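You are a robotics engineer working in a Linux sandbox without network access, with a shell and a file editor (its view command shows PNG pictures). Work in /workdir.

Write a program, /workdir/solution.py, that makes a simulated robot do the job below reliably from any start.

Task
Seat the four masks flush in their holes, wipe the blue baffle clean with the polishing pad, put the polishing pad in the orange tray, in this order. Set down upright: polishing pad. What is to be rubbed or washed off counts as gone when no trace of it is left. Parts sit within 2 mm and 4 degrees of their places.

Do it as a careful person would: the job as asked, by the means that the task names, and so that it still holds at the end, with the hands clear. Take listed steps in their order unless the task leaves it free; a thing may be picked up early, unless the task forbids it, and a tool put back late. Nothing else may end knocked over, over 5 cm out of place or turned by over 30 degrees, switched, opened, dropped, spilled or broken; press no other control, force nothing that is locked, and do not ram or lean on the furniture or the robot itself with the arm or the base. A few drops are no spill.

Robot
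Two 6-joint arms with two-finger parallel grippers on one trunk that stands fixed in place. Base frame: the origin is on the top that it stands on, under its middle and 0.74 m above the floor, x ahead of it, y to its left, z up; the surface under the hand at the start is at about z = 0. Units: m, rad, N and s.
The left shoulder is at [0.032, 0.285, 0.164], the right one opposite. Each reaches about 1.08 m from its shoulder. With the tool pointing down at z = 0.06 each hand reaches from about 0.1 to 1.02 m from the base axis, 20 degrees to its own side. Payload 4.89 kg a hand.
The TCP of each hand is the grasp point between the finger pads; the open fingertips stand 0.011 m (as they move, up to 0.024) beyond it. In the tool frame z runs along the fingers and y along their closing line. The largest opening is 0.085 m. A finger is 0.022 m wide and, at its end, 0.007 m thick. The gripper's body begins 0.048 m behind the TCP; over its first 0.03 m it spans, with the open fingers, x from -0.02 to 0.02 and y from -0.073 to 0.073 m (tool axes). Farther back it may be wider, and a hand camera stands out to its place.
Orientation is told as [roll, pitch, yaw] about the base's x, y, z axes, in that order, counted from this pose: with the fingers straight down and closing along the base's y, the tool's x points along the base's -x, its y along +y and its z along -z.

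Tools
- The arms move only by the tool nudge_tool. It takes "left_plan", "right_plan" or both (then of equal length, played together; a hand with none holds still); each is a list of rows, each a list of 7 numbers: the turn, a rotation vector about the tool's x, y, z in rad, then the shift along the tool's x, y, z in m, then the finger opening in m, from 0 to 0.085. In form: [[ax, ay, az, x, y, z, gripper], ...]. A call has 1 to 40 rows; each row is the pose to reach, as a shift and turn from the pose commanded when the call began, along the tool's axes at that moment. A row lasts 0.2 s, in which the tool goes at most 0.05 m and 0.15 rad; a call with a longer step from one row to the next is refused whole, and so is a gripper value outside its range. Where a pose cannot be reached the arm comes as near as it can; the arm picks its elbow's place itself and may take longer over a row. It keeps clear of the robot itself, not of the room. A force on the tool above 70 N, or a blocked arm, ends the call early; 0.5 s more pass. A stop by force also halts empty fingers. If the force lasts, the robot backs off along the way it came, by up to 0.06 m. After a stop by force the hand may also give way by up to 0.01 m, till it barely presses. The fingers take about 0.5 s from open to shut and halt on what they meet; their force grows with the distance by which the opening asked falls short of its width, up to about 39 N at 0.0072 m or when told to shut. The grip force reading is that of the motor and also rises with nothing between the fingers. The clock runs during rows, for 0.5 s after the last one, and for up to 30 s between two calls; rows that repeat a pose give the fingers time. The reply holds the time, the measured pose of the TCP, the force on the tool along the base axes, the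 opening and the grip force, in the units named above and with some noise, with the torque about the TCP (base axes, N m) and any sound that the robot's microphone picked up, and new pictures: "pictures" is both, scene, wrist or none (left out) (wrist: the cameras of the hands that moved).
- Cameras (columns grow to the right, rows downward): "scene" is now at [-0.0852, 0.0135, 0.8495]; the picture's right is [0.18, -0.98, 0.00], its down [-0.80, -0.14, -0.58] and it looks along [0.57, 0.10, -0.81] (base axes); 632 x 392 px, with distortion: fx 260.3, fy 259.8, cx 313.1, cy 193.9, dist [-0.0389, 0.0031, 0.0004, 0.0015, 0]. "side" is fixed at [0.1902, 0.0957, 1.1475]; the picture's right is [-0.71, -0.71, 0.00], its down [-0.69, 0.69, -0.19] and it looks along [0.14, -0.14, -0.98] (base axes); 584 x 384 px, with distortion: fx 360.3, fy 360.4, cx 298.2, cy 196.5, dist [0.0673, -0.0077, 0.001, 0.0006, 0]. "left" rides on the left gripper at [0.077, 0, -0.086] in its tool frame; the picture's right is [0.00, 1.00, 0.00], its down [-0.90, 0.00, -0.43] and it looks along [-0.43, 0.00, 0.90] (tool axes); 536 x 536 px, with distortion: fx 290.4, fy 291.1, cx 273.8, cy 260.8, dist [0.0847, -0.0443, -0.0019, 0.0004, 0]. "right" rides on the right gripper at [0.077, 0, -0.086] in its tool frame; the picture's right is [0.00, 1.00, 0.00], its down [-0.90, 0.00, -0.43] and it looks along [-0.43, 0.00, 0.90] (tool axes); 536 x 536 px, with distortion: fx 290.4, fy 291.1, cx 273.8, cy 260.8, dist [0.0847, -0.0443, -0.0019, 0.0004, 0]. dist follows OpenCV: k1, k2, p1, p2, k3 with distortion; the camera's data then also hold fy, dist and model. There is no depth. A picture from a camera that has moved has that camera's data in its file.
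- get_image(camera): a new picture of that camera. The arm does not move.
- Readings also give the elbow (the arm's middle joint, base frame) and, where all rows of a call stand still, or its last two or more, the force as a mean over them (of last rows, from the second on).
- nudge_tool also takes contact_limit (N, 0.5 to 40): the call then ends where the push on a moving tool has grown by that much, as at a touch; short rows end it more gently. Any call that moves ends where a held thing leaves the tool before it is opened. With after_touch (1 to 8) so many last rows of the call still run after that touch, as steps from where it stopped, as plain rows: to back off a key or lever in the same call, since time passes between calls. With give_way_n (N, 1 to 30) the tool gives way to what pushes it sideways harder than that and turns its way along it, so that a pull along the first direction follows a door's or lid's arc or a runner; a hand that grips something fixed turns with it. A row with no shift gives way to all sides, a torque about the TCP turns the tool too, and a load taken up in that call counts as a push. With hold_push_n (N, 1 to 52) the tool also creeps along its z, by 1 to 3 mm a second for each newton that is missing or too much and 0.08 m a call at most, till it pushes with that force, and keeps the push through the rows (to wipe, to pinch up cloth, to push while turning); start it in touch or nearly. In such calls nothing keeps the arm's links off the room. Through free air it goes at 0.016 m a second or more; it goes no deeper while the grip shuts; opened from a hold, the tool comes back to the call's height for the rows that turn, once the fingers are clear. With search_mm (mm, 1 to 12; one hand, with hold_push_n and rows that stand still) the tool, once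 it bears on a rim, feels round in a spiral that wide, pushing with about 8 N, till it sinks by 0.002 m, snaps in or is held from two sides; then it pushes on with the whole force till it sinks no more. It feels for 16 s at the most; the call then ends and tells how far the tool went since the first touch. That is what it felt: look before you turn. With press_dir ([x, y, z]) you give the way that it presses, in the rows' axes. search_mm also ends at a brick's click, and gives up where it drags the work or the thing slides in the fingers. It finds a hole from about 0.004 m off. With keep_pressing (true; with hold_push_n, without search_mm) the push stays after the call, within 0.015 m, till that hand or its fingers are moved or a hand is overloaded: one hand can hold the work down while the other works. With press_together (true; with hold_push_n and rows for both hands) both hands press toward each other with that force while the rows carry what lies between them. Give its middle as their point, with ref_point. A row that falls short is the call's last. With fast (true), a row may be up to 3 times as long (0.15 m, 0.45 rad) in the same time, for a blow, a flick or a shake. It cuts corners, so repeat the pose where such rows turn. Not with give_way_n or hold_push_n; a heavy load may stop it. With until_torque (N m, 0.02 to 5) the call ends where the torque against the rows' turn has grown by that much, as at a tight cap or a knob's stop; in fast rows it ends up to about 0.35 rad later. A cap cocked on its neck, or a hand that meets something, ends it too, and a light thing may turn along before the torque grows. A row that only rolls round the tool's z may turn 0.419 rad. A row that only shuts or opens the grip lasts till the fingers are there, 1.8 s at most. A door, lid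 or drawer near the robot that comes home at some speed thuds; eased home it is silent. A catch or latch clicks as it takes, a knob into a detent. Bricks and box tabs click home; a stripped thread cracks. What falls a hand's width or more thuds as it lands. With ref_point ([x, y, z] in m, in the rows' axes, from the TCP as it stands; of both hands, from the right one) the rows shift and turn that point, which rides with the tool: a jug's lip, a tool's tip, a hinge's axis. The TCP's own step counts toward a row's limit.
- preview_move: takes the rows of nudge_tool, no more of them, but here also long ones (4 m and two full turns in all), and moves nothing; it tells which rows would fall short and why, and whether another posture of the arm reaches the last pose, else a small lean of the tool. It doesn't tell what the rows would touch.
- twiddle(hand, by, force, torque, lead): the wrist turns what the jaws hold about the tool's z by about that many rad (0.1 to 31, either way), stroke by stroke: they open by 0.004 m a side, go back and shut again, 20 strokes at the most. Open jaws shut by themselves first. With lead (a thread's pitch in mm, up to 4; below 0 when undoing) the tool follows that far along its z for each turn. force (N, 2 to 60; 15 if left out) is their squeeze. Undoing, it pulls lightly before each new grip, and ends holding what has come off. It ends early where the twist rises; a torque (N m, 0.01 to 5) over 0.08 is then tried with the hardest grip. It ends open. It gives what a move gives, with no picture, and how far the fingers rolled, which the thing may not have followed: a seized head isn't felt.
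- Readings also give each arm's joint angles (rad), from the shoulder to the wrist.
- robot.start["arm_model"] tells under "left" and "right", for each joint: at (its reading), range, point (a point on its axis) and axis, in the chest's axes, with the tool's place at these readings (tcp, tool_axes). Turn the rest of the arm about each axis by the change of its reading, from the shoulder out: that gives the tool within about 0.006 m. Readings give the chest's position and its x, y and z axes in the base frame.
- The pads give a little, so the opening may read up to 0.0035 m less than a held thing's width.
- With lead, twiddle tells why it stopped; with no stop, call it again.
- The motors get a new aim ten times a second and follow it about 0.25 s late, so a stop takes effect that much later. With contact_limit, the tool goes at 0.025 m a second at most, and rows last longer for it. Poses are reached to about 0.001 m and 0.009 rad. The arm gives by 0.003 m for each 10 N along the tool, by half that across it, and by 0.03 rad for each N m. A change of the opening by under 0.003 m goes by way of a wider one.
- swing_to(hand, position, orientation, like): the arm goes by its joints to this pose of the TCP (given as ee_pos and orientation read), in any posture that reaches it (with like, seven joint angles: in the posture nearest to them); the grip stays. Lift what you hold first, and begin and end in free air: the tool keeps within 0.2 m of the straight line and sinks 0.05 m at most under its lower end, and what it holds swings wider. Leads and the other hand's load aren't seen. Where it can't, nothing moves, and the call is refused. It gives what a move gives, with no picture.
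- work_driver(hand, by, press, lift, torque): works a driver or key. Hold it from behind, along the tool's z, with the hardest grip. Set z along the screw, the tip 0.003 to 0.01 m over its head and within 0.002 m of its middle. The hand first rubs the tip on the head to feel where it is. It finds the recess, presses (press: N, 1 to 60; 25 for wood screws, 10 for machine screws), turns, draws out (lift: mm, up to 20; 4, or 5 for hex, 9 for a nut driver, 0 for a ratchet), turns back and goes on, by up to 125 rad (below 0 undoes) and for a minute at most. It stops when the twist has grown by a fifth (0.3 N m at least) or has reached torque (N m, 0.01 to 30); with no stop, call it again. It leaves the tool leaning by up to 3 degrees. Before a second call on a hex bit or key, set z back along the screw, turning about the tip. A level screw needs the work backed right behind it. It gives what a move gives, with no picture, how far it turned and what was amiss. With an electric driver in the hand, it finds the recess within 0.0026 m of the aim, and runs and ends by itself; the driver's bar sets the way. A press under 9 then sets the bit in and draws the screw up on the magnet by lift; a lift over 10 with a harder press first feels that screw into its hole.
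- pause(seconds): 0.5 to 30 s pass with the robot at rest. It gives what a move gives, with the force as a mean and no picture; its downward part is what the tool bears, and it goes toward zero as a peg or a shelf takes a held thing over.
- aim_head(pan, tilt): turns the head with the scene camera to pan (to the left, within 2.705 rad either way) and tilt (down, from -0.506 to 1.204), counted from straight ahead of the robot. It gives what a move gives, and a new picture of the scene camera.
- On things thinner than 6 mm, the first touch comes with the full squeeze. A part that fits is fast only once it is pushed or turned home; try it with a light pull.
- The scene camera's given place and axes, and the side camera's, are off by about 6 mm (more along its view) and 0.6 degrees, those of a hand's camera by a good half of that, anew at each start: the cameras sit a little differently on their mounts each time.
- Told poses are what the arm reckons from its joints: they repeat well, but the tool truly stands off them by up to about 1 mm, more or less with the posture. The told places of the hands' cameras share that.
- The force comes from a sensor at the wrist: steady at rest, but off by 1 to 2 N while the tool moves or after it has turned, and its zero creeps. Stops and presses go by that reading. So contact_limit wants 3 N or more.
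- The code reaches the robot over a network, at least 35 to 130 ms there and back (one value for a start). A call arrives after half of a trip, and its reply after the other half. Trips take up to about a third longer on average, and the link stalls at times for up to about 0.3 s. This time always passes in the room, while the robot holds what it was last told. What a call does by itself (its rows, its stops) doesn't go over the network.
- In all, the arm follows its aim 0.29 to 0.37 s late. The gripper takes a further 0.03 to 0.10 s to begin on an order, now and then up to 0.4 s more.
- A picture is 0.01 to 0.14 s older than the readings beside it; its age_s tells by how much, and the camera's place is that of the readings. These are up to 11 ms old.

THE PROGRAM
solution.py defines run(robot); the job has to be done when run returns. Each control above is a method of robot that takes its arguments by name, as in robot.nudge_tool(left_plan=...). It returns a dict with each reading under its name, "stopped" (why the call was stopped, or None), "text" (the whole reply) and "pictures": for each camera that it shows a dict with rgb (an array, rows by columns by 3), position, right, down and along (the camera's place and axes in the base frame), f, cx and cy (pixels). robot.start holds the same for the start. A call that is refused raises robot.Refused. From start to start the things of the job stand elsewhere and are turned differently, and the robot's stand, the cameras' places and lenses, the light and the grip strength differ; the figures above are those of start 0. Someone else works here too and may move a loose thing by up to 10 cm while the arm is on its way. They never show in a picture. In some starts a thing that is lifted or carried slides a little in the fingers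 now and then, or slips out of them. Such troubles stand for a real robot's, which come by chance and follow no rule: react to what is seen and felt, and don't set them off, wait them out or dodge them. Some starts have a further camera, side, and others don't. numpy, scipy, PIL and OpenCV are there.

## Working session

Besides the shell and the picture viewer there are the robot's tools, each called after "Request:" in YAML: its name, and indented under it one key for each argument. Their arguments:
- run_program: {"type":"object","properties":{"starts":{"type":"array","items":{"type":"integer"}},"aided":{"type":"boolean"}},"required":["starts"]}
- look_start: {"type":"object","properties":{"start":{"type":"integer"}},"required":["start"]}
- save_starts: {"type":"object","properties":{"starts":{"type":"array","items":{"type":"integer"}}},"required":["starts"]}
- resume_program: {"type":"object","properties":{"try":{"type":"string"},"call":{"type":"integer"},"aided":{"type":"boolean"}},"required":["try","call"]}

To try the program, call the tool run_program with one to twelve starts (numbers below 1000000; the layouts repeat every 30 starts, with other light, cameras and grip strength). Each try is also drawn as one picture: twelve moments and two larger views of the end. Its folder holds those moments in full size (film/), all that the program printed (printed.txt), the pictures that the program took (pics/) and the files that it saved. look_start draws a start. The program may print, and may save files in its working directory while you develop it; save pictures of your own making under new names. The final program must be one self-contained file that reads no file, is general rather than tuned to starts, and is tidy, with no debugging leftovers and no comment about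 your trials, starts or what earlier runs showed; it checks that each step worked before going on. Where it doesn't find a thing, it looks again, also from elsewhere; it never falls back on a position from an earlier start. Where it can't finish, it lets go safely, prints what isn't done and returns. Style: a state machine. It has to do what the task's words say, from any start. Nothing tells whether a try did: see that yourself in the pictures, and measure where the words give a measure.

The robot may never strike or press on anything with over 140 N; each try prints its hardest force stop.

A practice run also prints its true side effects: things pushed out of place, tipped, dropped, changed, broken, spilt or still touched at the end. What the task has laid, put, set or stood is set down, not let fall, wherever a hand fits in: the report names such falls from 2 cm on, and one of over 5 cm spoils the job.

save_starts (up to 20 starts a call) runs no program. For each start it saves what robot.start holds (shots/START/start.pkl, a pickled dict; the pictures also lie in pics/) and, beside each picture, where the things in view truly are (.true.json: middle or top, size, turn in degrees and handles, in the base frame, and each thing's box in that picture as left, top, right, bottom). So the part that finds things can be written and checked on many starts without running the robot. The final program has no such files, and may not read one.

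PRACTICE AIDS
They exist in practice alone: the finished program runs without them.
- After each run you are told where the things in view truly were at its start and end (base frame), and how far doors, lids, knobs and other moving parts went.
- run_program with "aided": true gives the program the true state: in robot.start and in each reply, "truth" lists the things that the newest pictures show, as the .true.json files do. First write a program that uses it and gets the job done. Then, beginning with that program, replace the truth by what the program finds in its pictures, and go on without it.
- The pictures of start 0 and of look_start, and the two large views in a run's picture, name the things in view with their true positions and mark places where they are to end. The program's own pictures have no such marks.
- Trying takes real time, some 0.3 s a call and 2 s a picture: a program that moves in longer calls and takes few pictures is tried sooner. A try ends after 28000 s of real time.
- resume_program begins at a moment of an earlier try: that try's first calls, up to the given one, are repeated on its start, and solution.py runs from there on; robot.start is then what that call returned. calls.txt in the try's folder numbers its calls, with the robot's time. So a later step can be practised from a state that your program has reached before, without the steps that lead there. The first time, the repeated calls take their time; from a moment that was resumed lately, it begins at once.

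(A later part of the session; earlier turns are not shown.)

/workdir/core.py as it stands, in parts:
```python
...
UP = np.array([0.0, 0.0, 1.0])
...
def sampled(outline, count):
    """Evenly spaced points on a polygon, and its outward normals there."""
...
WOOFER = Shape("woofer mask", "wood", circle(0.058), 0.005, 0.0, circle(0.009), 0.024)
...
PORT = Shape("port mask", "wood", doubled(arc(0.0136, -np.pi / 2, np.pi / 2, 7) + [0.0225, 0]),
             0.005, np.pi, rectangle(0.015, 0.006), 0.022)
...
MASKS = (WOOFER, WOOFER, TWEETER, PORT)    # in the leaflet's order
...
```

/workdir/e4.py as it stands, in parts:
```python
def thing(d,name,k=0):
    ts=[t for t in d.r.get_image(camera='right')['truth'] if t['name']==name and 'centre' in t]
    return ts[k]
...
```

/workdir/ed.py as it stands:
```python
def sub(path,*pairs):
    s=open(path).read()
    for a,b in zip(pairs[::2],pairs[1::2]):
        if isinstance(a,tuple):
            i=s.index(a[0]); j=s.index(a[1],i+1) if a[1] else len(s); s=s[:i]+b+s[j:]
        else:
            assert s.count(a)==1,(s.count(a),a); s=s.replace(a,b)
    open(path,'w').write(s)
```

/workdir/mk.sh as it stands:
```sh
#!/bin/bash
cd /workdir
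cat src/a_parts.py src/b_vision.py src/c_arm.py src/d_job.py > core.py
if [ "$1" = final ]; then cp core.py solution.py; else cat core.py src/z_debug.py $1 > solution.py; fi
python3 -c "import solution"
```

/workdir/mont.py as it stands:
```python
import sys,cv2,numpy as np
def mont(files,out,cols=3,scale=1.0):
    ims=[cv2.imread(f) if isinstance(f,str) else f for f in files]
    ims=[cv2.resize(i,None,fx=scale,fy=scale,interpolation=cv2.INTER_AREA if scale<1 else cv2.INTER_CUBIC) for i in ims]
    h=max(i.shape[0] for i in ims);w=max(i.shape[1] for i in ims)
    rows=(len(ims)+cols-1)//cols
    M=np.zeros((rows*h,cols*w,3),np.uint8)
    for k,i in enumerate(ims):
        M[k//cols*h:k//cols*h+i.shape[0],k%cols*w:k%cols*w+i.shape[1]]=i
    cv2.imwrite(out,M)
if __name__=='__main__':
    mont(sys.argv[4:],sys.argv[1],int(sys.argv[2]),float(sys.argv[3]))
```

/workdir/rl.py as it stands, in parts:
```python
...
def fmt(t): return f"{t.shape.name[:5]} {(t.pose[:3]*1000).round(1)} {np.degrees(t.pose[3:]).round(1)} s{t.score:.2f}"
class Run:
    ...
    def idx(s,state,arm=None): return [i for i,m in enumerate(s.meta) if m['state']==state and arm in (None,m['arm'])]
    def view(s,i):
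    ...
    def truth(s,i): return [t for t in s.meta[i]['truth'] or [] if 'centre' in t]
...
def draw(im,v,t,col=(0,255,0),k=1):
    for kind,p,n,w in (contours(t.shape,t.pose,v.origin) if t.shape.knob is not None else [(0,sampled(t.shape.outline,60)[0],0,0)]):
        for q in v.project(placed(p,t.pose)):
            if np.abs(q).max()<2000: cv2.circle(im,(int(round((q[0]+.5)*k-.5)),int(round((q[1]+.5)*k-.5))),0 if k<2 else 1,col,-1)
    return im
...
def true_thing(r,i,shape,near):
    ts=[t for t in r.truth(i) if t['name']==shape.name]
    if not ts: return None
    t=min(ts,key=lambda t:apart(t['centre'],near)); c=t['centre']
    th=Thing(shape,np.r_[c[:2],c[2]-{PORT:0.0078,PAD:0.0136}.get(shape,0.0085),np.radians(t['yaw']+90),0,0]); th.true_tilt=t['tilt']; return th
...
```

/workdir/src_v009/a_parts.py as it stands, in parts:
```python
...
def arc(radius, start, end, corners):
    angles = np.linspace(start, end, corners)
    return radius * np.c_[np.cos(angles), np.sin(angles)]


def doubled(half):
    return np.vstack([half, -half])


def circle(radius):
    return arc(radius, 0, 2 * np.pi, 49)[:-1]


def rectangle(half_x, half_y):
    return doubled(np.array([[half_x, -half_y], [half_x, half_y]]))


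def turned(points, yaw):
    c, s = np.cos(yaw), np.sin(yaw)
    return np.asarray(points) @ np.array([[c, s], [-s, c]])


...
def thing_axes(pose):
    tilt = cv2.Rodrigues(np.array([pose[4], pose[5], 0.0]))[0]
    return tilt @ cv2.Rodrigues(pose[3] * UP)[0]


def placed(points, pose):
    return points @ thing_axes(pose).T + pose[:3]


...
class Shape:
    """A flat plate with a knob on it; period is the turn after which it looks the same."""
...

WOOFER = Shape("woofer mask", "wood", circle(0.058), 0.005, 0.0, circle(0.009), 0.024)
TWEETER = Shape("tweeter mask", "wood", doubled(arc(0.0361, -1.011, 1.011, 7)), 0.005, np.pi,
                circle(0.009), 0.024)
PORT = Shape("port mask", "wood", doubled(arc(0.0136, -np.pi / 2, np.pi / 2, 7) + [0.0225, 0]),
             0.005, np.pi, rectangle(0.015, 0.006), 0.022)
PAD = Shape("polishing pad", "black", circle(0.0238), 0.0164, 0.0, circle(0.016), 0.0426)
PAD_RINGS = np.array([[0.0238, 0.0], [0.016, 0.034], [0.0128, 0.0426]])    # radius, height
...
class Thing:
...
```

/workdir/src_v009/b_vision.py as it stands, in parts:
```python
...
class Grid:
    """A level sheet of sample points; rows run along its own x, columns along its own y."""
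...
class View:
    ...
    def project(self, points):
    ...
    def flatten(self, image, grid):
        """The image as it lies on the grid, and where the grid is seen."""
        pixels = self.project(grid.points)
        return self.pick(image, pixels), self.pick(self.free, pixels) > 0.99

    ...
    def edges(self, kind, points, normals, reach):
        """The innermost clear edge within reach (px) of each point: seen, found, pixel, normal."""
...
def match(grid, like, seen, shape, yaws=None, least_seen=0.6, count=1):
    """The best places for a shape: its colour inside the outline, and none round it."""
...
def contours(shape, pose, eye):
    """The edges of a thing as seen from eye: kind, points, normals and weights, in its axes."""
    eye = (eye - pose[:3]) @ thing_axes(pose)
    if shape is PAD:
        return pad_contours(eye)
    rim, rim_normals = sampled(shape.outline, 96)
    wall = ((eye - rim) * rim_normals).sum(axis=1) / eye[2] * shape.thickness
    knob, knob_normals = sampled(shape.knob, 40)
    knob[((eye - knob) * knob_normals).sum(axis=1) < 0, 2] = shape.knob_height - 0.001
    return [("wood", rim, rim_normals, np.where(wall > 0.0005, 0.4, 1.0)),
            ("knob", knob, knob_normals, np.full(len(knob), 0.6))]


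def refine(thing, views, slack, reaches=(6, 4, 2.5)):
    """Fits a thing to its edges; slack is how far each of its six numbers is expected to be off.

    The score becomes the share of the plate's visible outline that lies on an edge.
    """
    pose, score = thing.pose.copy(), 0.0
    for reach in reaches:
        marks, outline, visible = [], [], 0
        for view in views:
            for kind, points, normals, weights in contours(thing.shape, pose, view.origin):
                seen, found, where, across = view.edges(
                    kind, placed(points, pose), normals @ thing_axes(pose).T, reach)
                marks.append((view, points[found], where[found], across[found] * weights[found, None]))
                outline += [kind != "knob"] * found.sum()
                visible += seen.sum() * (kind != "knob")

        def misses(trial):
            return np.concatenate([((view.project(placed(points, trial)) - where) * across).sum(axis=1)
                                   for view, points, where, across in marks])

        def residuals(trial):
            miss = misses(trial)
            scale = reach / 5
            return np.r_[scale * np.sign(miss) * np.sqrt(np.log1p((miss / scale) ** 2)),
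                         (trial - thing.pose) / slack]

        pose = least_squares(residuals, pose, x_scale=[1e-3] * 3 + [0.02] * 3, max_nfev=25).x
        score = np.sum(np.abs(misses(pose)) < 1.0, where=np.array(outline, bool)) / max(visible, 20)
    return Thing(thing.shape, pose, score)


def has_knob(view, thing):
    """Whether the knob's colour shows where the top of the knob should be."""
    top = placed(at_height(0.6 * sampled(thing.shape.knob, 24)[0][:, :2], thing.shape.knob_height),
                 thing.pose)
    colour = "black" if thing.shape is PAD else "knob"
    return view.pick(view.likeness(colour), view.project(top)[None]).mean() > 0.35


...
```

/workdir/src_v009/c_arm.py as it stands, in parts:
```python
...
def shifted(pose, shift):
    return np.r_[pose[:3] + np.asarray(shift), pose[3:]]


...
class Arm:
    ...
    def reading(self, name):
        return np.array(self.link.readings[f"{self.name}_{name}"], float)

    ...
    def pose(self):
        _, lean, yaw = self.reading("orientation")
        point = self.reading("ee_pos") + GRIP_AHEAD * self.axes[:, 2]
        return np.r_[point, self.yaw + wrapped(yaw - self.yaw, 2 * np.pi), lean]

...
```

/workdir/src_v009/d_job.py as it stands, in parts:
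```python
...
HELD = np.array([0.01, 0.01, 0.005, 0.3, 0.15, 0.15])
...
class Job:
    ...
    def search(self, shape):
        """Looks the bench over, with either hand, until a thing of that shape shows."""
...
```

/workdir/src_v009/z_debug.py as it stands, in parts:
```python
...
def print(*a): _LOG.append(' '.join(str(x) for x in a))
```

View /workdir/v/a.png

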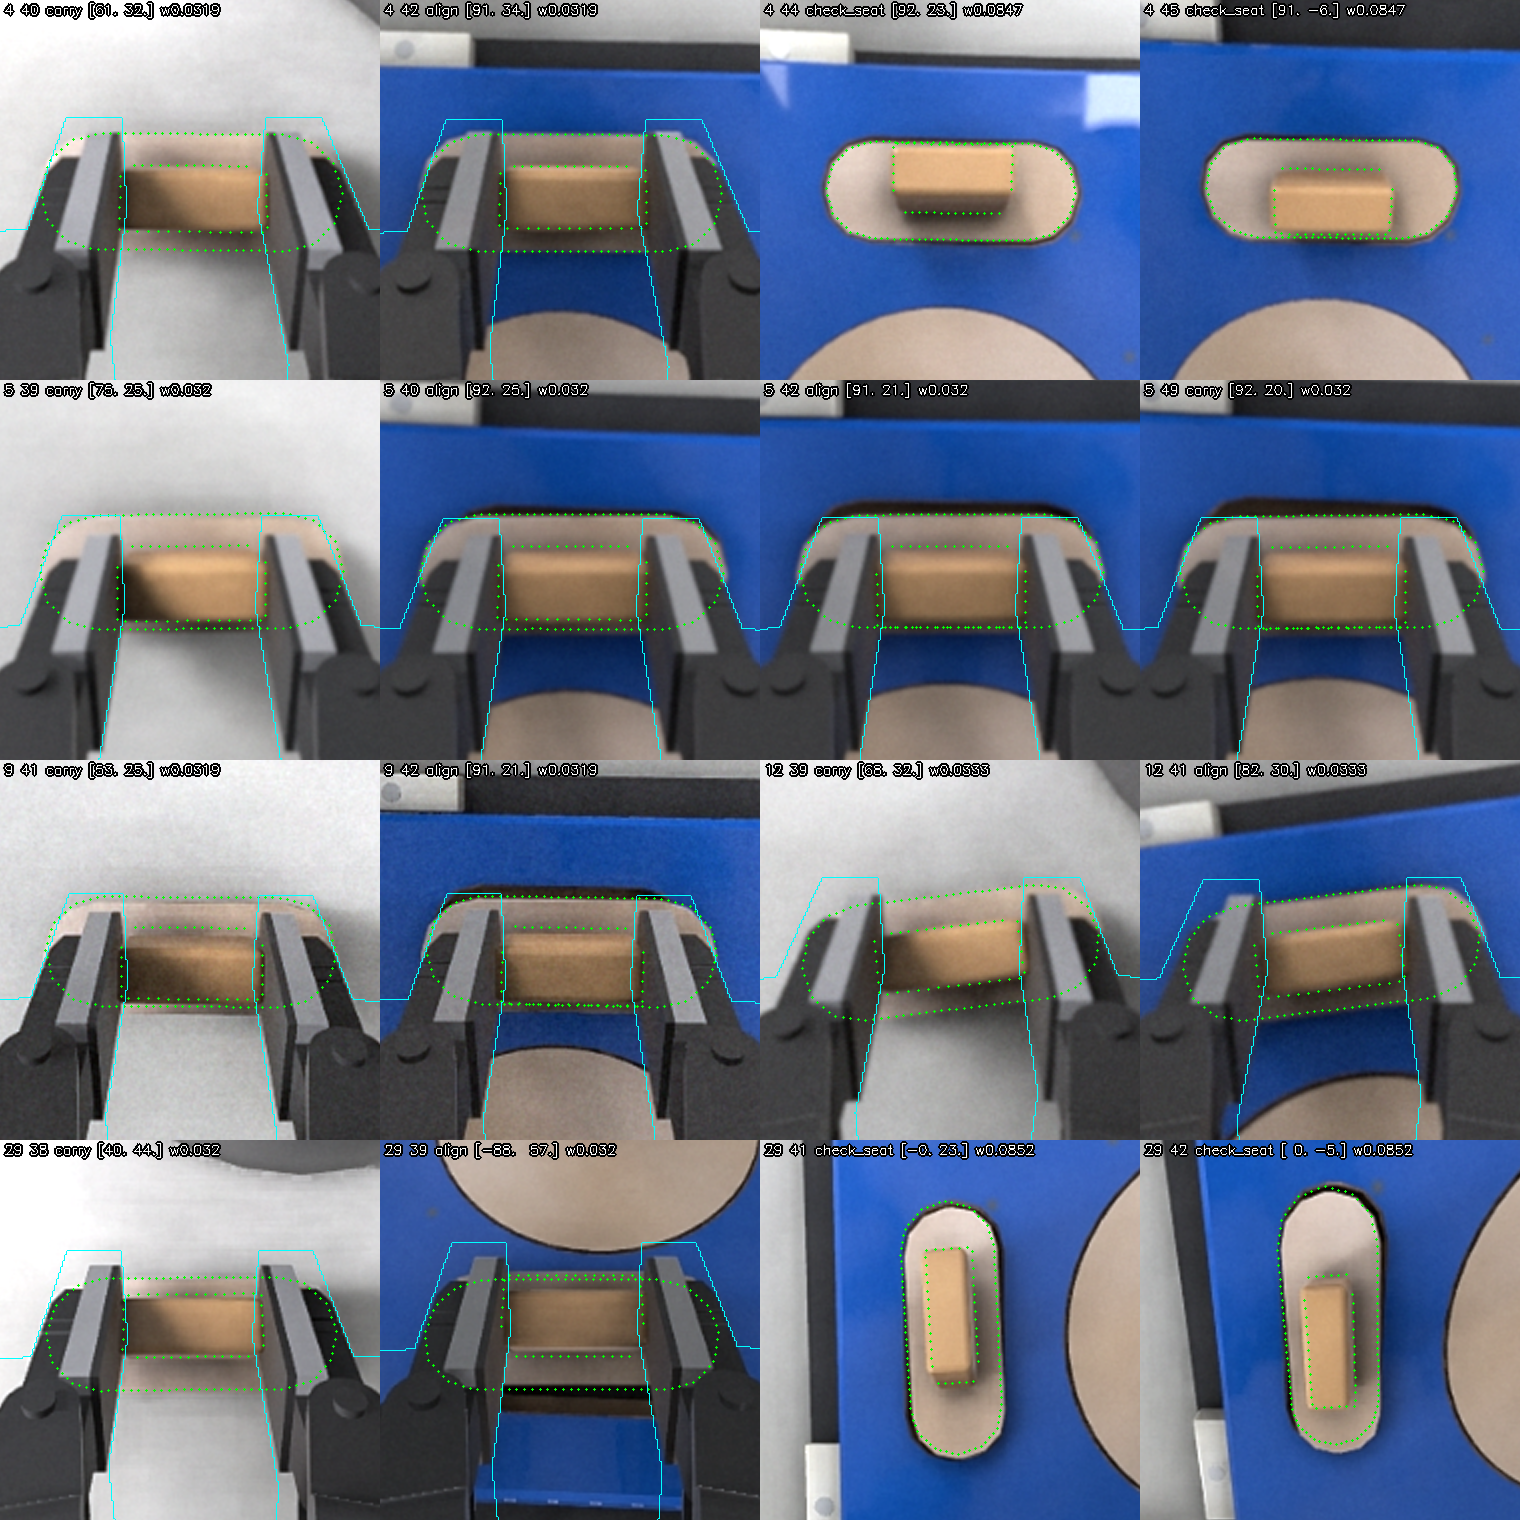

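```bash
cd /workdir && cat > seatlog.py <<'E'
import sys,re,glob
for f in sorted(glob.glob(f'runs/{sys.argv[1]}*/log.txt')):
    L=open(f).read().split('\n'); tops={}
    for i,l in enumerate(L):
        if l.startswith('   mount'): tops['left' if tops else 'right']=float(re.search(r'woofe \[(.*?)\]',l)[1].split()[2])
        m=re.match(r'\[.*\] SEAT (\w+)',l)
        if m:
            j=i+1; out=[]
            while not L[j].startswith('['):
                z=re.search(r'w [\d.]+ (\w+) +\[(.*?)\]',L[j])
                if z:
                    p=[float(x) for x in z[2].split()]; out.append(('S' if 'search' in L[j] else 'P' if 'hold' in L[j] else 'T')+f"({p[0]:.1f},{p[1]:.1f},{p[2]-tops[m[1]]:.1f})"); name=z[1]
                j+=1
            tr=re.search(r'TRUE (.*)',L[i-1])
            if len(sys.argv)>2 or any(o[0]=='S' for o in out): print(f.split('/')[1][4:],name,tr[1] if tr else '',*out)
E
python3 seatlog.py 00[89]; python3 seatlog.py 009 all | grep -v 'S(' | awk '{print $2,$(NF-1)}' | sed 's/T(.*,.*,\(.*\))/\1/' | sort | awk '{a[$1]=a[$1]" "$2} END{for(k in a)print k,a[k]}'; sed -n '/c42 v15/,/c58 v19/p' runs/009_start9/log.txt | cut -c1-200
```

```text
start0 tweet [0.33, 0.057, 0.04] yaw 0.0 tilt 3 T(330.1,57.3,4.4) S(330.0,56.6,-0.5)
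start1 port [0.33, -0.14, 0.036] yaw 0.0 tilt 1 T(329.5,-140.3,2.1) S(327.9,-141.1,1.7)
start10 port [0.33, -0.14, 0.035] yaw 0.0 tilt 0 T(329.5,-140.9,2.3) S(330.2,-140.9,2.4)
start10 port [0.33, -0.14, 0.036] yaw 0.0 tilt 0 T(330.4,-141.0,2.3) S(330.0,-142.0,2.4)
start10 port [0.33, -0.141, 0.035] yaw 0.0 tilt 0 T(330.6,-141.0,7.8) S(330.3,-141.1,2.5)
start11 port [0.331, -0.141, 0.036] yaw 0.0 tilt 1 T(329.4,-140.6,2.3) S(327.4,-140.9,0.8)
start29 port [0.33, -0.14, 0.037] yaw 180.0 tilt 1 T(330.1,-140.6,2.3) S(330.7,-141.3,1.5)
start4 port [0.33, -0.14, 0.037] yaw 0.0 tilt 2 T(330.1,-139.2,6.0) S(330.2,-141.6,-0.9)
start4 port [0.331, -0.14, 0.036] yaw 0.0 tilt 1 T(329.8,-139.1,7.4) S(329.6,-139.4,1.6)
start5 port [0.332, -0.141, 0.04] yaw 0.0 tilt 9 T(330.2,-139.5,3.1) S(328.7,-139.5,-2.0)
start7 port [0.33, -0.14, 0.036] yaw 0.0 tilt 1 T(329.4,-140.0,1.9) S(329.8,-140.1,1.5)
start8 tweet [0.331, 0.057, 0.039] yaw 0.0 tilt 3 T(329.9,57.0,5.1) S(328.4,55.9,-1.0)
start8 port [0.331, -0.14, 0.036] yaw 0.0 tilt 1 T(329.4,-140.0,1.9) S(329.1,-141.5,1.2)
woofe  -0.1 -0.4 0.0 0.1 0.1 0.1 0.1 0.2 0.3 0.3 0.3 0.3 0.3 0.4 0.4 0.4 0.5 0.5 0.5 0.6 0.7 0.8 1.0 1.0
tweet  -0.1 -0.2 -0.9 -0.9 0.3 0.5 0.6 0.9 1.0 1.1 1.5
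port  -0.6 -0.7 1.1 1.1 1.3 1.7 1.7
[83s cpu13 c42 v15] CARRY left
   held woofe [250.5 391.3  12. ] [ 4.8 -6.1 -7.3] s0.61 d [ 0.   1.5 -8. ] [ 5.  -5.5 -6.5]  TRUE [0.25, 0.389, 0.014] yaw 15.0 tilt 0
   held woofe [251.3 390.4   6.8] [-0.1  0.2  0.3] s1.00 d [ -2.1   0.6 -13.2] [-0.1  0.2  0.3]  TRUE [0.25, 0.389, 0.014] yaw 15.0 tilt 0
   note 
   nudge {} F [ 0.3  0.2 -0.4] w 0.0 woofe [250.5 255.4  39. ] [-0.1  0.5  0.4] s1.00 stopped in row 13 (left hand): the held thing left the tool; the commanded pose is now the measured one 
carry: the woofer mask has left the fingers
[88s cpu15 c44 v16] RECOVER left
   note woofe [523.9 367.2   2.9] [-0.1  0.7 -0.7] s1.87 | woofe [251.9 269.7  22. ] [ -0.7 -14.5   0.7] s1.85
[95s cpu17 c49 v17] CHOOSE left
[95s cpu17 c49 v17] LOCATE left
   note woofe [523.  366.8   4.5] [-1.6  0.6 -0.4] s1.83 | woofe [251.8 269.7  22.2] [ -0.4 -14.9   0.7] s1.80
[99s cpu19 c51 v18] APPROACH left
   note woofe [252.4 268.7  20.6] [ -1.4 -11.5  -1.1] s1.29
   grasp [0.252  0.273  0.0417] [-30.  15.] room [0.089 0.   ]  TRUE [0.251, 0.272, 0.03] yaw 15.0 tilt 17
[104s cpu21 c54 v19] GRIP left
   nudge {'contact_limit': 8.0} F [-0.1 -0.1 -0.1] w 0.0384 [ 0.2528  0.2732  0.0419 -0.527   0.262 ]  
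[113s cpu21 c58 v19] CARRY left
```

```bash
cd /workdir && cat >> rl.py <<'E'
def crop_edges(v,t,k=4,h=60,reach=2.5,at=None):
    im=cv2.resize(cv2.convertScaleAbs(v.rgb[...,::-1],alpha=190),None,fx=k,fy=k,interpolation=cv2.INTER_CUBIC); draw(im,v,t,k=k)
    for kind,p,n,w in contours(t.shape,t.pose,v.origin):
        seen,f,wh,ac=v.edges(kind,placed(p,t.pose),n@thing_axes(t.pose).T,reach)
        for q in wh[f]: cv2.circle(im,(int(round((q[0]+.5)*k-.5)),int(round((q[1]+.5)*k-.5))),1,(0,0,255),-1)
    u=(np.clip(v.project(t.pose[:3]),0,535)*k).astype(int); im=cv2.copyMakeBorder(im,h*k,h*k,h*k,h*k,0)
    return im[u[1]:u[1]+2*h*k,u[0]:u[0]+2*h*k].copy()
FLAT=np.array([.01,.01,.0003,.3,.002,.002])
E
sed -i 's/rectangle(0.015, 0.006), 0.022/rectangle(0.016, 0.006), 0.022/' src/a_parts.py; ./mk.sh
cat > t2.py <<'E'
from rl import *
ims=[]
for s in (8,10):
    r=Run(f'009_start{s}')
    for sh,hole in ((TWEETER,2),):
      for st in ('approach','carry','align','check_seat'):
        i=[i for i in r.idx(st) if r.meta[i]['hole']==hole][0]
        v=r.view(i); t=true_thing(r,i,sh,(0,0)); f=refine(t,[v],FLAT); g=refine(t,[v],HELD); print(st,t.true_tilt,fmt(t),fmt(f),fmt(g))
        ims.append(crop_edges(v,f,k=3,h=70))
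mont(ims,'v/a.png',4,1)
E
python3 t2.py
```

```text
approach 0 tweet [ 208.  -250.     5.5] [32.  0.  0.] s1.00 tweet [ 207.  -250.9    5.8] [32.  0. -0.] s1.00 tweet [ 207.  -250.9    6.6] [31.9  0.3 -0.5] s1.00
carry 0 tweet [ 209.  -251.    19.5] [32.  0.  0.] s1.00 tweet [ 208.2 -251.1   20. ] [32.1  0.  -0. ] s1.00 tweet [ 207.9 -251.2   19.9] [31.5  1.9 -2.6] s0.92
align 3 tweet [331.   57.   40.5] [1. 0. 0.] s1.00 tweet [330.1  56.7  40.9] [ 1.4 -0.  -0. ] s0.86 tweet [330.1  56.7  41.6] [0.8 0.  0. ] s0.98
check_seat 0 tweet [330.   56.   22.5] [1. 0. 0.] s1.00 tweet [329.3  55.7  22.8] [1.2 0.  0. ] s1.00 tweet [329.5  55.7  22.1] [1.2 0.3 2.2] s1.00
approach 0 tweet [ 239.  -257.     5.5] [30.  0.  0.] s1.00 tweet [ 238.8 -257.5    5.9] [29.9  0.  -0. ] s1.00 tweet [ 238.7 -257.5    7.3] [29.7  0.2 -0.4] s1.00
carry 1 tweet [ 239.  -257.    19.5] [30.  0.  0.] s1.00 tweet [ 239.2 -257.6   20. ] [29.8  0.  -0. ] s1.00 tweet [ 238.9 -257.7   20.3] [29.6  1.2 -2. ] s0.98
align 3 tweet [330.   56.   40.5] [0. 0. 0.] s1.00 tweet [329.7  55.6  40.9] [ 0.7 -0.  -0. ] s0.86 tweet [329.7  55.7  41.6] [ 0.4  0.1 -0.4] s0.98
check_seat 0 tweet [331.   57.   22.5] [0. 0. 0.] s1.00 tweet [330.1  56.7  22.9] [-0.2  0.   0. ] s1.00 tweet [330.3  56.7  22.6] [-0.3  0.1  2.1] s1.00
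```

View /workdir/v/a.png

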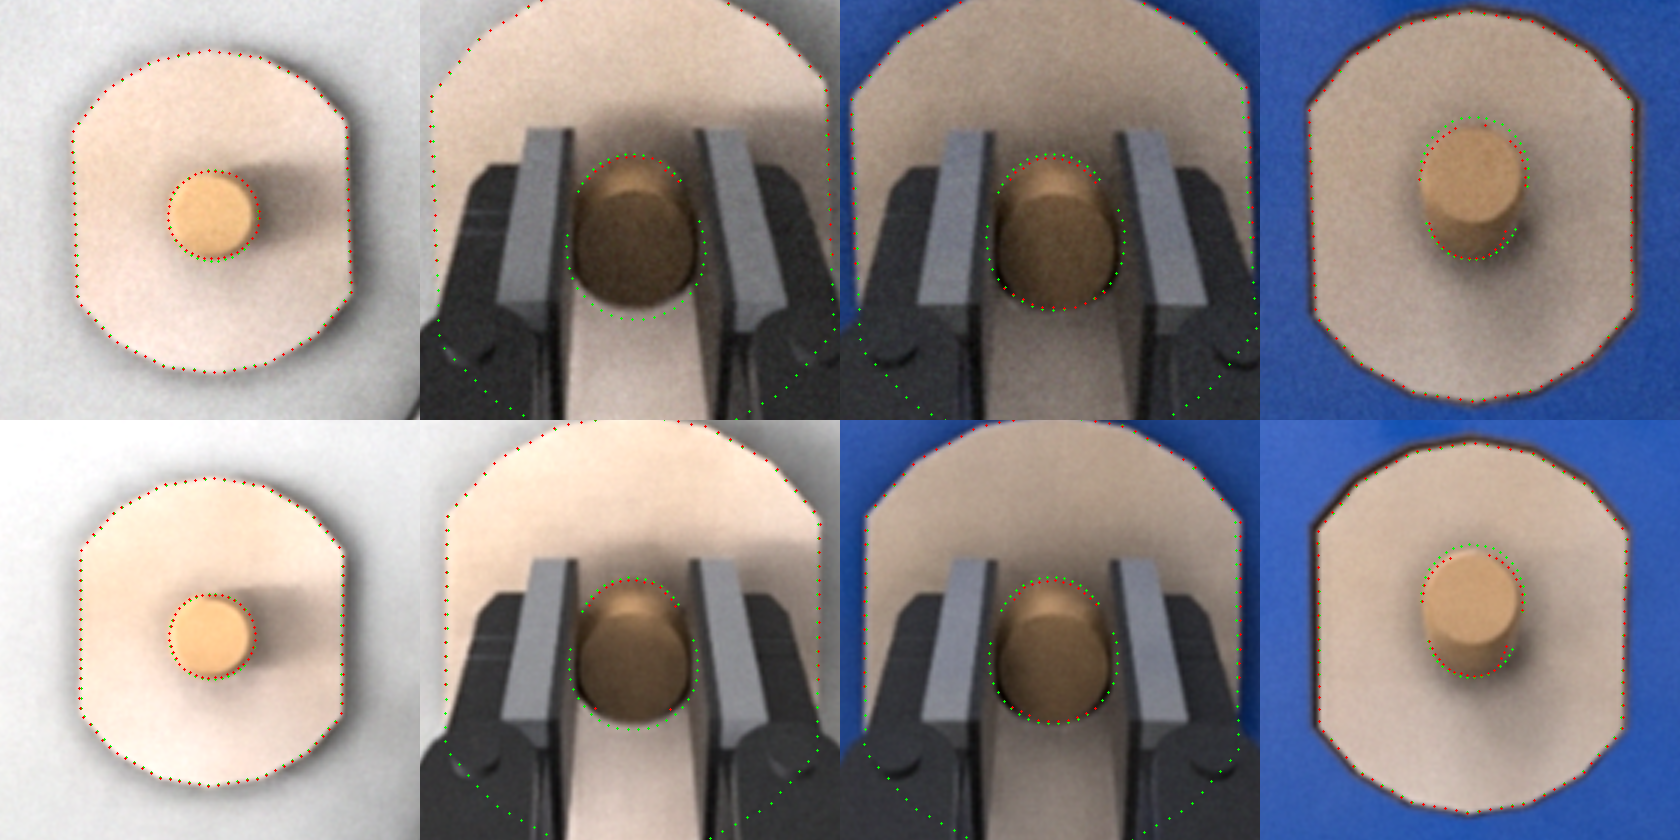

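```bash
cd /workdir && cat > t2.py <<'E'
from rl import *
import core
D={WOOFER:[],TWEETER:[],PORT:[]}
for d in sorted(glob.glob('runs/009*'))[:8]:
    r=Run(d)
    for hole,sh in enumerate(MASKS):
      for st in ('approach','check_seat'):
        I=[i for i in r.idx(st) if r.meta[i]['hole']==hole][-2 if st=='check_seat' else -1:]
        V=[r.view(i) for i in I]; t=true_thing(r,I[-1],sh,r.job.arm.pose if st=='approach' else r.job.holes[hole].pose)
        if t.true_tilt or hole==1: continue
        t.pose[2]=0.006 if st=='approach' else r.job.holes[hole].pose[2]
        D[sh].append((st,V,refine(t,V,FLAT)))
print([t for t in r.truth(I[-1]) if 'mask' in t['name']])
for sh,S in D.items():
  for kk in ('knob','wood'):
    res={}
    for st,V,t in S:
        for v in V:
            t=refine(t,[v],FLAT,(2.5,)); eye=(v.origin-t.pose[:3])@thing_axes(t.pose)
            p,n=sampled(sh.knob,40); far=((eye-p)*n).sum(1)<0; p[far,2]=sh.knob_height-0.003
            for name,kind,p,n in (('rim','wood',*sampled(sh.outline,96)),('top',kk,p[far],n[far]),('base',kk,p[~far],n[~far])):
                if len(p)<2: continue
                P=placed(p,t.pose); N=n@thing_axes(t.pose).T
                seen,f,wh,ac=v.edges(kind,P,N,2.5); u=v.project(P)
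                a=((v.project(P+.001*N)-u)*ac).sum(1); b=((v.project(P+.001*UP)-u)*ac).sum(1)
                res.setdefault((st,name),[]).append(np.c_[a,b,((wh-u)*ac).sum(1),f][seen])
    for k,v in res.items():
        A=np.vstack(v); fr=A[:,3].mean(); A=A[A[:,3]>0]; o=least_squares(lambda x:A[:,:2]@x-A[:,2],[0,0],loss='soft_l1',f_scale=.3)
        if k[1]!='rim' or kk=='knob': print(sh.name,kk,k,'dr,dz',o.x.round(2),'mad',np.median(np.abs(o.fun)).round(2),'found',fr.round(2))
E
python3 t2.py
```

```text
[{'name': 'woofer mask', 'centre': [0.33, -0.049, 0.031], 'size': [0.116, 0.116, 0.029], 'yaw': -79.0, 'tilt': 0, 'foot_top_z': [0.016, 0.045]}, {'name': 'woofer mask', 'centre': [0.331, 0.162, 0.031], 'size': [0.116, 0.116, 0.029], 'yaw': -105.0, 'tilt': 0, 'foot_top_z': [0.016, 0.045]}, {'name': 'tweeter mask', 'centre': [0.331, 0.056, 0.031], 'size': [0.061, 0.072, 0.029], 'yaw': -90.0, 'tilt': 0, 'foot_top_z': [0.016, 0.045]}, {'name': 'port mask', 'centre': [0.33, -0.14, 0.03], 'size': [0.027, 0.072, 0.027], 'yaw': -90.0, 'tilt': 0, 'foot_top_z': [0.016, 0.043]}]
woofer mask knob ('approach', 'rim') dr,dz [0.02 0.05] mad 0.05 found 1.0
woofer mask knob ('approach', 'top') dr,dz [ 0.06 -1.54] mad 0.21 found 1.0
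woofer mask knob ('check_seat', 'rim') dr,dz [ 0.03 -0.04] mad 0.07 found 1.0
woofer mask knob ('check_seat', 'top') dr,dz [-0.06 -1.93] mad 0.14 found 1.0
woofer mask knob ('check_seat', 'base') dr,dz [-0.73 -1.72] mad 0.21 found 1.0
woofer mask knob ('approach', 'base') dr,dz [-0.52  1.94] mad 0.27 found 1.0
woofer mask wood ('approach', 'top') dr,dz [-1.36  0.55] mad 0.28 found 1.0
woofer mask wood ('check_seat', 'top') dr,dz [-0.01 -2.29] mad 0.52 found 0.97
woofer mask wood ('check_seat', 'base') dr,dz [-0.72 -3.72] mad 0.28 found 1.0
woofer mask wood ('approach', 'base') dr,dz [-0.8  -1.33] mad 0.36 found 1.0
tweeter mask knob ('approach', 'rim') dr,dz [0.01 0.25] mad 0.08 found 1.0
tweeter mask knob ('approach', 'top') dr,dz [ 0.06 -2.53] mad 0.18 found 1.0
tweeter mask knob ('check_seat', 'rim') dr,dz [ 0.02 -0.03] mad 0.07 found 1.0
tweeter mask knob ('check_seat', 'top') dr,dz [ 0.02 -2.39] mad 0.15 found 1.0
tweeter mask knob ('check_seat', 'base') dr,dz [-0.51 -1.22] mad 0.17 found 1.0
tweeter mask wood ('approach', 'top') dr,dz [-1.36 -0.13] mad 0.2 found 1.0
tweeter mask wood ('check_seat', 'top') dr,dz [ 0.01 -3.23] mad 0.72 found 0.96
tweeter mask wood ('check_seat', 'base') dr,dz [-0.49 -3.43] mad 0.37 found 0.93
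port mask knob ('approach', 'rim') dr,dz [-0.01  1.21] mad 0.2 found 0.97
port mask knob ('approach', 'top') dr,dz [ 0.33 -0.65] mad 0.52 found 0.9
port mask knob ('approach', 'base') dr,dz [0.   5.03] mad 0.61 found 1.0
port mask knob ('check_seat', 'rim') dr,dz [0.06 0.09] mad 0.22 found 1.0
port mask knob ('check_seat', 'top') dr,dz [ 0.26 -1.86] mad 0.5 found 0.9
port mask knob ('check_seat', 'base') dr,dz [-1.66 -7.3 ] mad 0.41 found 0.88
port mask wood ('approach', 'top') dr,dz [-0.24 -1.83] mad 0.4 found 0.97
port mask wood ('approach', 'base') dr,dz [-0.12  4.52] mad 0.15 found 0.8
port mask wood ('check_seat', 'top') dr,dz [-0.12 -1.01] mad 0.32 found 0.98
port mask wood ('check_seat', 'base') dr,dz [-0.06  2.22] mad 0.38 found 0.83
```

```bash
cd /workdir && cat > t2.py <<'E'
from rl import *
acc=0;n=0;ims=[]
for d in sorted(glob.glob('runs/009*')):
    r=Run(d)
    I=[i for i in r.idx('check_seat') if r.meta[i]['hole']==3][-2:]+[i for i in r.idx('approach') if r.meta[i]['hole']==3][:1]
    for k,i in enumerate(I):
        v=r.view(i); t=true_thing(r,i,PORT,(0,0)); t.pose[2]=r.job.holes[3].pose[2] if k<2 else .0065; t=refine(t,[v],FLAT)
        g=Grid(t.pose,[.04,.018],t.pose[2],.0001,t.pose[3]); f=v.flatten(v.rgb,g)[0]; ims.append((k,f))
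out=[]
for ks in ((0,1),(2,)):
    m=np.median([x for k,f in ims if k in ks for x in (f,f[::-1,::-1])],axis=0); im=cv2.convertScaleAbs(m[...,::-1],alpha=200)
    for p in sampled(PORT.outline,96)[0]: cv2.circle(im,(int(round((p[1]+.018)*1e4)),int(round((p[0]+.04)*1e4))),1,(0,255,0),-1)
    out.append(im)
out+= [cv2.convertScaleAbs(ims[k][1][...,::-1],alpha=200) for k in (0,2)]
mont(out,'v/a.png',4,1)
E
python3 t2.py
```

```text
(no output)
```

View /workdir/v/a.png

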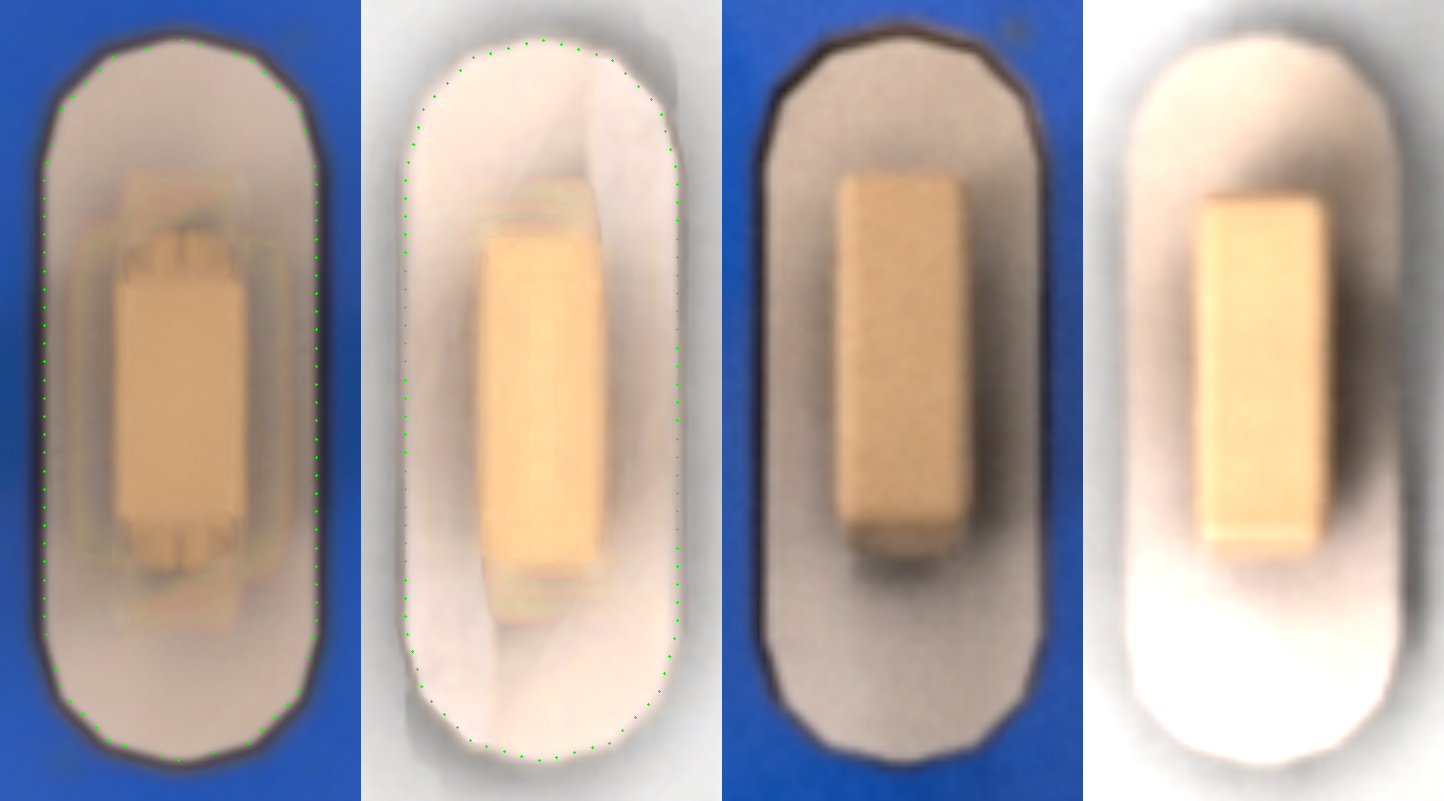

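```bash
cd /workdir && python3 - <<'E'
from ed import sub
sub('src/a_parts.py',("WOOFER = Shape(","PAD = Shape("),'''WOOFER = Shape("woofer mask", "wood", circle(0.058), 0.0065, 0.0, circle(0.009), 0.022)
TWEETER = Shape("tweeter mask", "wood", doubled(arc(0.0361, -1.011, 1.011, 7)), 0.0065, np.pi,
                circle(0.009), 0.022)
PORT = Shape("port mask", "wood", doubled(arc(0.0136, -np.pi / 2, np.pi / 2, 7) + [0.0225, 0]),
             0.0065, np.pi, rectangle(0.016, 0.006), 0.02)
''')
sub('src/b_vision.py',("    rim, rim_normals = sampled(shape.outline, 96)","def has_knob"),'''    knob, knob_normals = sampled(shape.knob, 40)
    far = ((eye - knob) * knob_normals).sum(axis=1) < 0
    knob += np.where(far[:, None], (shape.knob_height - 0.0028) * UP, -0.0004 * knob_normals)
    rim, rim_normals = sampled(shape.outline, 96)
    cast = eye + (knob - eye) * (eye[2] / (eye[2] - knob[:, 2:]))
    hull = cv2.convexHull(cast[:, :2].astype(np.float32) * 1000)
    clear = np.array([cv2.pointPolygonTest(hull, point[:2] * 1000, True) < -2 for point in rim])
    wall = ((eye - rim) * rim_normals).sum(axis=1) / eye[2] * shape.thickness
    return [("wood", rim[clear], rim_normals[clear], np.where(wall > 0.0005, 0.4, 1.0)[clear]),
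            ("knob", knob, knob_normals, np.full(len(knob), 0.6))]


def refine(thing, views, slack, reaches=(6, 4, 2.5), heading=0.0):
    """Fits a thing to its edges, and scores it by the share of them that it then lies on.

    slack is how far each of its six numbers is expected to be off, in axes turned by heading.
    """
    pose, score = thing.pose.copy(), 0.0
    for reach in reaches:
        marks, weights, visible = [], [], 0
        for view in views:
            for kind, points, normals, weight in contours(thing.shape, pose, view.origin):
                seen, found, where, across = view.edges(
                    kind, placed(points, pose), normals @ thing_axes(pose).T, reach)
                marks.append((view, points[found], where[found], across[found]))
                weights.extend(weight[found])
                visible += weight[seen].sum()

        def misses(trial):
            return np.concatenate([((view.project(placed(points, trial)) - where) * across).sum(axis=1)
                                   for view, points, where, across in marks])

        def residuals(trial):
            miss, scale, off = misses(trial) * weights, reach / 5, trial - thing.pose
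            off = np.r_[turned(off[:2], -heading), off[2:4], turned(off[4:], -heading)]
            return np.r_[scale * np.sign(miss) * np.sqrt(np.log1p((miss / scale) ** 2)), off / slack]

        pose = least_squares(residuals, pose, x_scale=[1e-3] * 3 + [0.02] * 3, max_nfev=25).x
        score = np.exp(-misses(pose) ** 2 / 1.5) @ weights / max(visible, 15)
    return Thing(thing.shape, pose, score)


''')
E
./mk.sh; cat > t3.py <<'E'
from rl import *
STEADY=np.array([.002,.0006,.0002,.1,.003,.003]); SLID=np.array([.005,.0006,.004,.2,.005,.12])
def held(view,guess,yaw):
    steady=refine(guess,[view],STEADY,heading=yaw)
    fits=[refine(Thing(guess.shape,shifted(guess.pose,-d*UP)),[view],SLID,(10,6,4,2.5),yaw) for d in (0,.006,.012)]
    return steady,max(fits,key=lambda f:f.score)
for d in sorted(glob.glob('runs/009*')):
    r=Run(d)
    for hole in (0,2,3):
        for st in ('carry','align'):
            i=[i for i in r.idx(st) if r.meta[i]['hole']==hole][0]
            v=r.view(i); a=r.job.arm; t=true_thing(r,i,MASKS[hole],a.pose)
            if t.true_tilt>1 or (hole==0 and int(d.split('t')[-1])%3): continue
            t.pose[2]+=.0006; yaw=a.pose[3]; out=[]
            for dz,dp in ((0,0),(.005,0),(0,.12),(.01,-.1)):
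                g=Thing(t.shape,t.pose+np.r_[0,0,dz,0,turned([0,dp],yaw)]); s,f=held(v,g,yaw); e=f.pose-t.pose
                out.append(f"{s.score:.2f}/{f.score:.2f} e{np.hypot(*e[:2])*1e3:4.1f} {e[2]*1e3:5.1f} {np.degrees(f.tilt):4.1f}")
            print(d[14:].ljust(3),t.shape.name[:4],st,f"w{a.reading('width')*1e3:.0f}",' | '.join(out))
E
time python3 t3.py | sort -k2,2 -k4,4 -k3,3
```

```text
6   port align w12 0.76/0.96 e 0.8   1.7  0.6 | 0.68/0.96 e 0.8   1.7  0.6 | 0.77/0.95 e 0.8   1.7  0.7 | 0.56/0.96 e 0.8   1.7  0.6
6   port carry w12 0.69/0.88 e 0.0   2.0  0.1 | 0.61/0.88 e 0.0   2.1  0.0 | 0.73/0.88 e 0.0   2.0  0.0 | 0.60/0.88 e 0.0   2.0  0.2
7   port carry w12 0.72/0.87 e 0.6   1.3  2.9 | 0.68/0.87 e 0.6   1.2  2.9 | 0.66/0.86 e 0.6   1.2  2.6 | 0.54/0.87 e 0.6   1.2  3.0
8   port carry w12 0.73/0.86 e 0.5   2.0  1.4 | 0.61/0.86 e 0.5   2.0  1.4 | 0.64/0.86 e 0.5   2.0  1.3 | 0.52/0.86 e 0.6   2.0  1.6
5   port align w32 0.63/0.81 e 0.2   3.3  0.3 | 0.71/0.81 e 0.2   3.2  0.3 | 0.67/0.73 e 0.5   3.9 14.5 | 0.36/0.79 e 0.4   2.5  0.6
4   port carry w32 0.76/0.53 e 1.7 -19.3  6.4 | 0.50/0.57 e 2.2 -10.5  0.9 | 0.37/0.57 e 1.6 -18.3  7.2 | 0.54/0.46 e 1.0 -11.9  6.1
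5   port carry w32 0.79/0.77 e 0.4   1.6  1.8 | 0.54/0.79 e 0.4   1.4  1.6 | 0.64/0.71 e 0.4   0.8  2.9 | 0.43/0.75 e 0.4   1.5  1.2
9   port carry w32 0.91/0.93 e 1.5   0.7  0.1 | 0.72/0.96 e 1.2   2.2  0.1 | 0.63/0.84 e 7.4 -18.7  1.2 | 0.58/0.94 e 1.2   2.1  0.1
4   twee align w18 0.89/0.94 e 1.4   0.6  0.5 | 0.48/0.94 e 1.4   0.6  0.5 | 0.73/0.94 e 1.4   0.6  0.5 | 0.35/0.94 e 1.4   0.6  0.6
5   twee align w18 0.90/0.94 e 1.2  -0.3  1.6 | 0.44/0.94 e 1.2  -0.3  1.6 | 0.68/0.94 e 1.2  -0.3  1.5 | 0.36/0.95 e 1.2  -0.3  1.7
6   twee align w18 0.89/0.95 e 0.5   0.7  0.6 | 0.51/0.95 e 0.5   0.6  0.6 | 0.73/0.95 e 0.5   0.6  0.6 | 0.39/0.95 e 0.5   0.7  0.6
4   twee carry w18 0.94/0.96 e 0.7   0.1  0.6 | 0.41/0.96 e 0.7   0.1  0.6 | 0.73/0.96 e 0.7   0.1  0.6 | 0.40/0.96 e 0.7   0.1  0.7
5   twee carry w18 0.93/0.94 e 0.8  -0.3  0.9 | 0.46/0.94 e 0.8  -0.3  0.8 | 0.72/0.94 e 0.8  -0.3  0.8 | 0.32/0.94 e 0.8  -0.2  0.9
6   twee carry w18 0.95/0.97 e 0.3  -0.1  0.6 | 0.51/0.96 e 0.3  -0.1  0.6 | 0.71/0.96 e 0.3  -0.0  0.5 | 0.40/0.96 e 0.3  -0.0  0.6
7   twee carry w18 0.91/0.95 e 0.3   0.3  1.2 | 0.51/0.95 e 0.3   0.3  1.2 | 0.74/0.95 e 0.3   0.4  1.1 | 0.50/0.95 e 0.3   0.4  1.2
8   twee carry w18 0.89/0.94 e 0.9   0.3  1.1 | 0.47/0.94 e 0.9   0.3  1.1 | 0.73/0.94 e 0.9   0.3  1.0 | 0.40/0.94 e 0.9   0.3  1.1
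9   twee carry w18 0.87/0.95 e 0.4   0.6  1.0 | 0.49/0.95 e 0.5   0.6  1.0 | 0.74/0.95 e 0.5   0.7  1.0 | 0.43/0.95 e 0.4   0.7  1.0
9   woof align w18 0.93/0.96 e 1.6   0.0  0.6 | 0.30/0.96 e 1.6   0.0  0.6 | 0.49/0.96 e 1.6   0.0  0.6 | 0.29/0.96 e 1.6   0.0  0.6
6   woof carry w18 0.77/0.88 e 1.0   0.7  0.9 | 0.44/0.88 e 1.0   0.7  0.9 | 0.72/0.88 e 1.0   0.7  0.9 | 0.49/0.88 e 1.0   0.8  0.9
9   woof carry w18 0.96/0.97 e 1.3  -0.3  0.2 | 0.45/0.97 e 1.3  -0.3  0.2 | 0.50/0.97 e 1.3  -0.3  0.2 | 0.40/0.97 e 1.3  -0.2  0.2
11  port align w12 0.72/0.95 e 0.6   1.9  0.2 | 0.70/0.95 e 0.6   1.9  0.2 | 0.65/0.95 e 0.6   1.9  0.3 | 0.56/0.95 e 0.6   1.9  0.2
23  port align w12 0.53/0.91 e 0.4   2.2  0.7 | 0.74/0.91 e 0.4   2.2  0.8 | 0.65/0.91 e 0.4   2.1  1.0 | 0.61/0.91 e 0.4   2.2  0.7
26  port align w12 0.74/0.93 e 0.4   1.8  0.2 | 0.70/0.93 e 0.4   2.2  0.5 | 0.69/0.93 e 0.4   1.8  0.1 | 0.57/0.93 e 0.4   2.2  0.6
10  port carry w12 0.71/0.91 e 0.7   2.2  0.1 | 0.68/0.91 e 0.7   2.2  0.1 | 0.63/0.91 e 0.7   2.2  0.2 | 0.63/0.89 e 0.7   2.1  0.0
11  port carry w12 0.76/0.94 e 1.0   1.6  0.2 | 0.68/0.94 e 1.0   1.8  0.2 | 0.63/0.94 e 1.0   1.7  0.1 | 0.51/0.95 e 1.0   1.7  0.2
23  port carry w12 0.86/0.93 e 0.9   1.0  0.1 | 0.68/0.93 e 0.9   1.2  0.2 | 0.74/0.93 e 0.9   1.0  0.0 | 0.55/0.93 e 0.9   1.2  0.3
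26  port carry w12 0.83/0.84 e 0.6   0.8  0.2 | 0.59/0.84 e 0.6   0.7  0.2 | 0.72/0.89 e 0.6   0.7  0.2 | 0.54/0.86 e 0.3   1.5  0.5
29  port carry w32 0.60/0.77 e 0.7  -5.8  0.0 | 0.65/0.79 e 0.7  -5.8  0.0 | 0.59/0.83 e 0.7  -5.6  0.4 | 0.58/0.80 e 0.5  -4.7  0.0
12  port carry w33 0.64/0.60 e 0.5 -11.1  8.3 | 0.48/0.61 e 0.5 -11.5  8.2 | 0.49/0.59 e 0.5 -15.4 12.1 | 0.46/0.65 e 0.1   0.2  0.6
10  twee carry w18 0.92/0.97 e 0.6   0.7  0.5 | 0.56/0.97 e 0.6   0.7  0.5 | 0.76/0.97 e 0.6   0.7  0.4 | 0.48/0.97 e 0.6   0.7  0.5
11  twee carry w18 0.91/0.93 e 1.2  -0.3  1.0 | 0.45/0.93 e 1.2  -0.3  1.0 | 0.71/0.93 e 1.2  -0.4  1.0 | 0.39/0.93 e 1.2  -0.3  1.0
12  twee carry w18 0.84/0.91 e 0.3  -1.0  1.6 | 0.50/0.91 e 0.3  -1.0  1.6 | 0.64/0.91 e 0.3  -1.0  1.5 | 0.39/0.91 e 0.3  -1.0  1.6
23  twee carry w18 0.93/0.96 e 0.1   0.2  1.0 | 0.50/0.96 e 0.1   0.2  1.0 | 0.73/0.96 e 0.1   0.2  0.9 | 0.43/0.96 e 0.1   0.2  1.0
26  twee carry w18 0.92/0.96 e 0.3  -0.5  0.9 | 0.46/0.96 e 0.3  -0.5  0.9 | 0.70/0.96 e 0.3  -0.5  0.9 | 0.39/0.96 e 0.3  -0.5  1.0
29  twee carry w18 0.91/0.97 e 0.9   0.6  0.8 | 0.44/0.97 e 0.9   0.6  0.8 | 0.74/0.97 e 0.9   0.6  0.8 | 0.47/0.97 e 0.9   0.6  0.9
12  woof align w18 0.94/0.96 e 2.1  -0.1  0.3 | 0.37/0.96 e 2.1  -0.1  0.3 | 0.47/0.96 e 2.1  -0.1  0.3 | 0.35/0.96 e 2.1  -0.1  0.3
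12  woof carry w18 0.88/0.89 e 1.7   0.2  0.1 | 0.50/0.89 e 1.7   0.2  0.1 | 0.48/0.89 e 1.7   0.2  0.1 | 0.43/0.89 e 1.7   0.2  0.1
real	0m36.937s
user	0m35.406s
sys	0m0.218s
```

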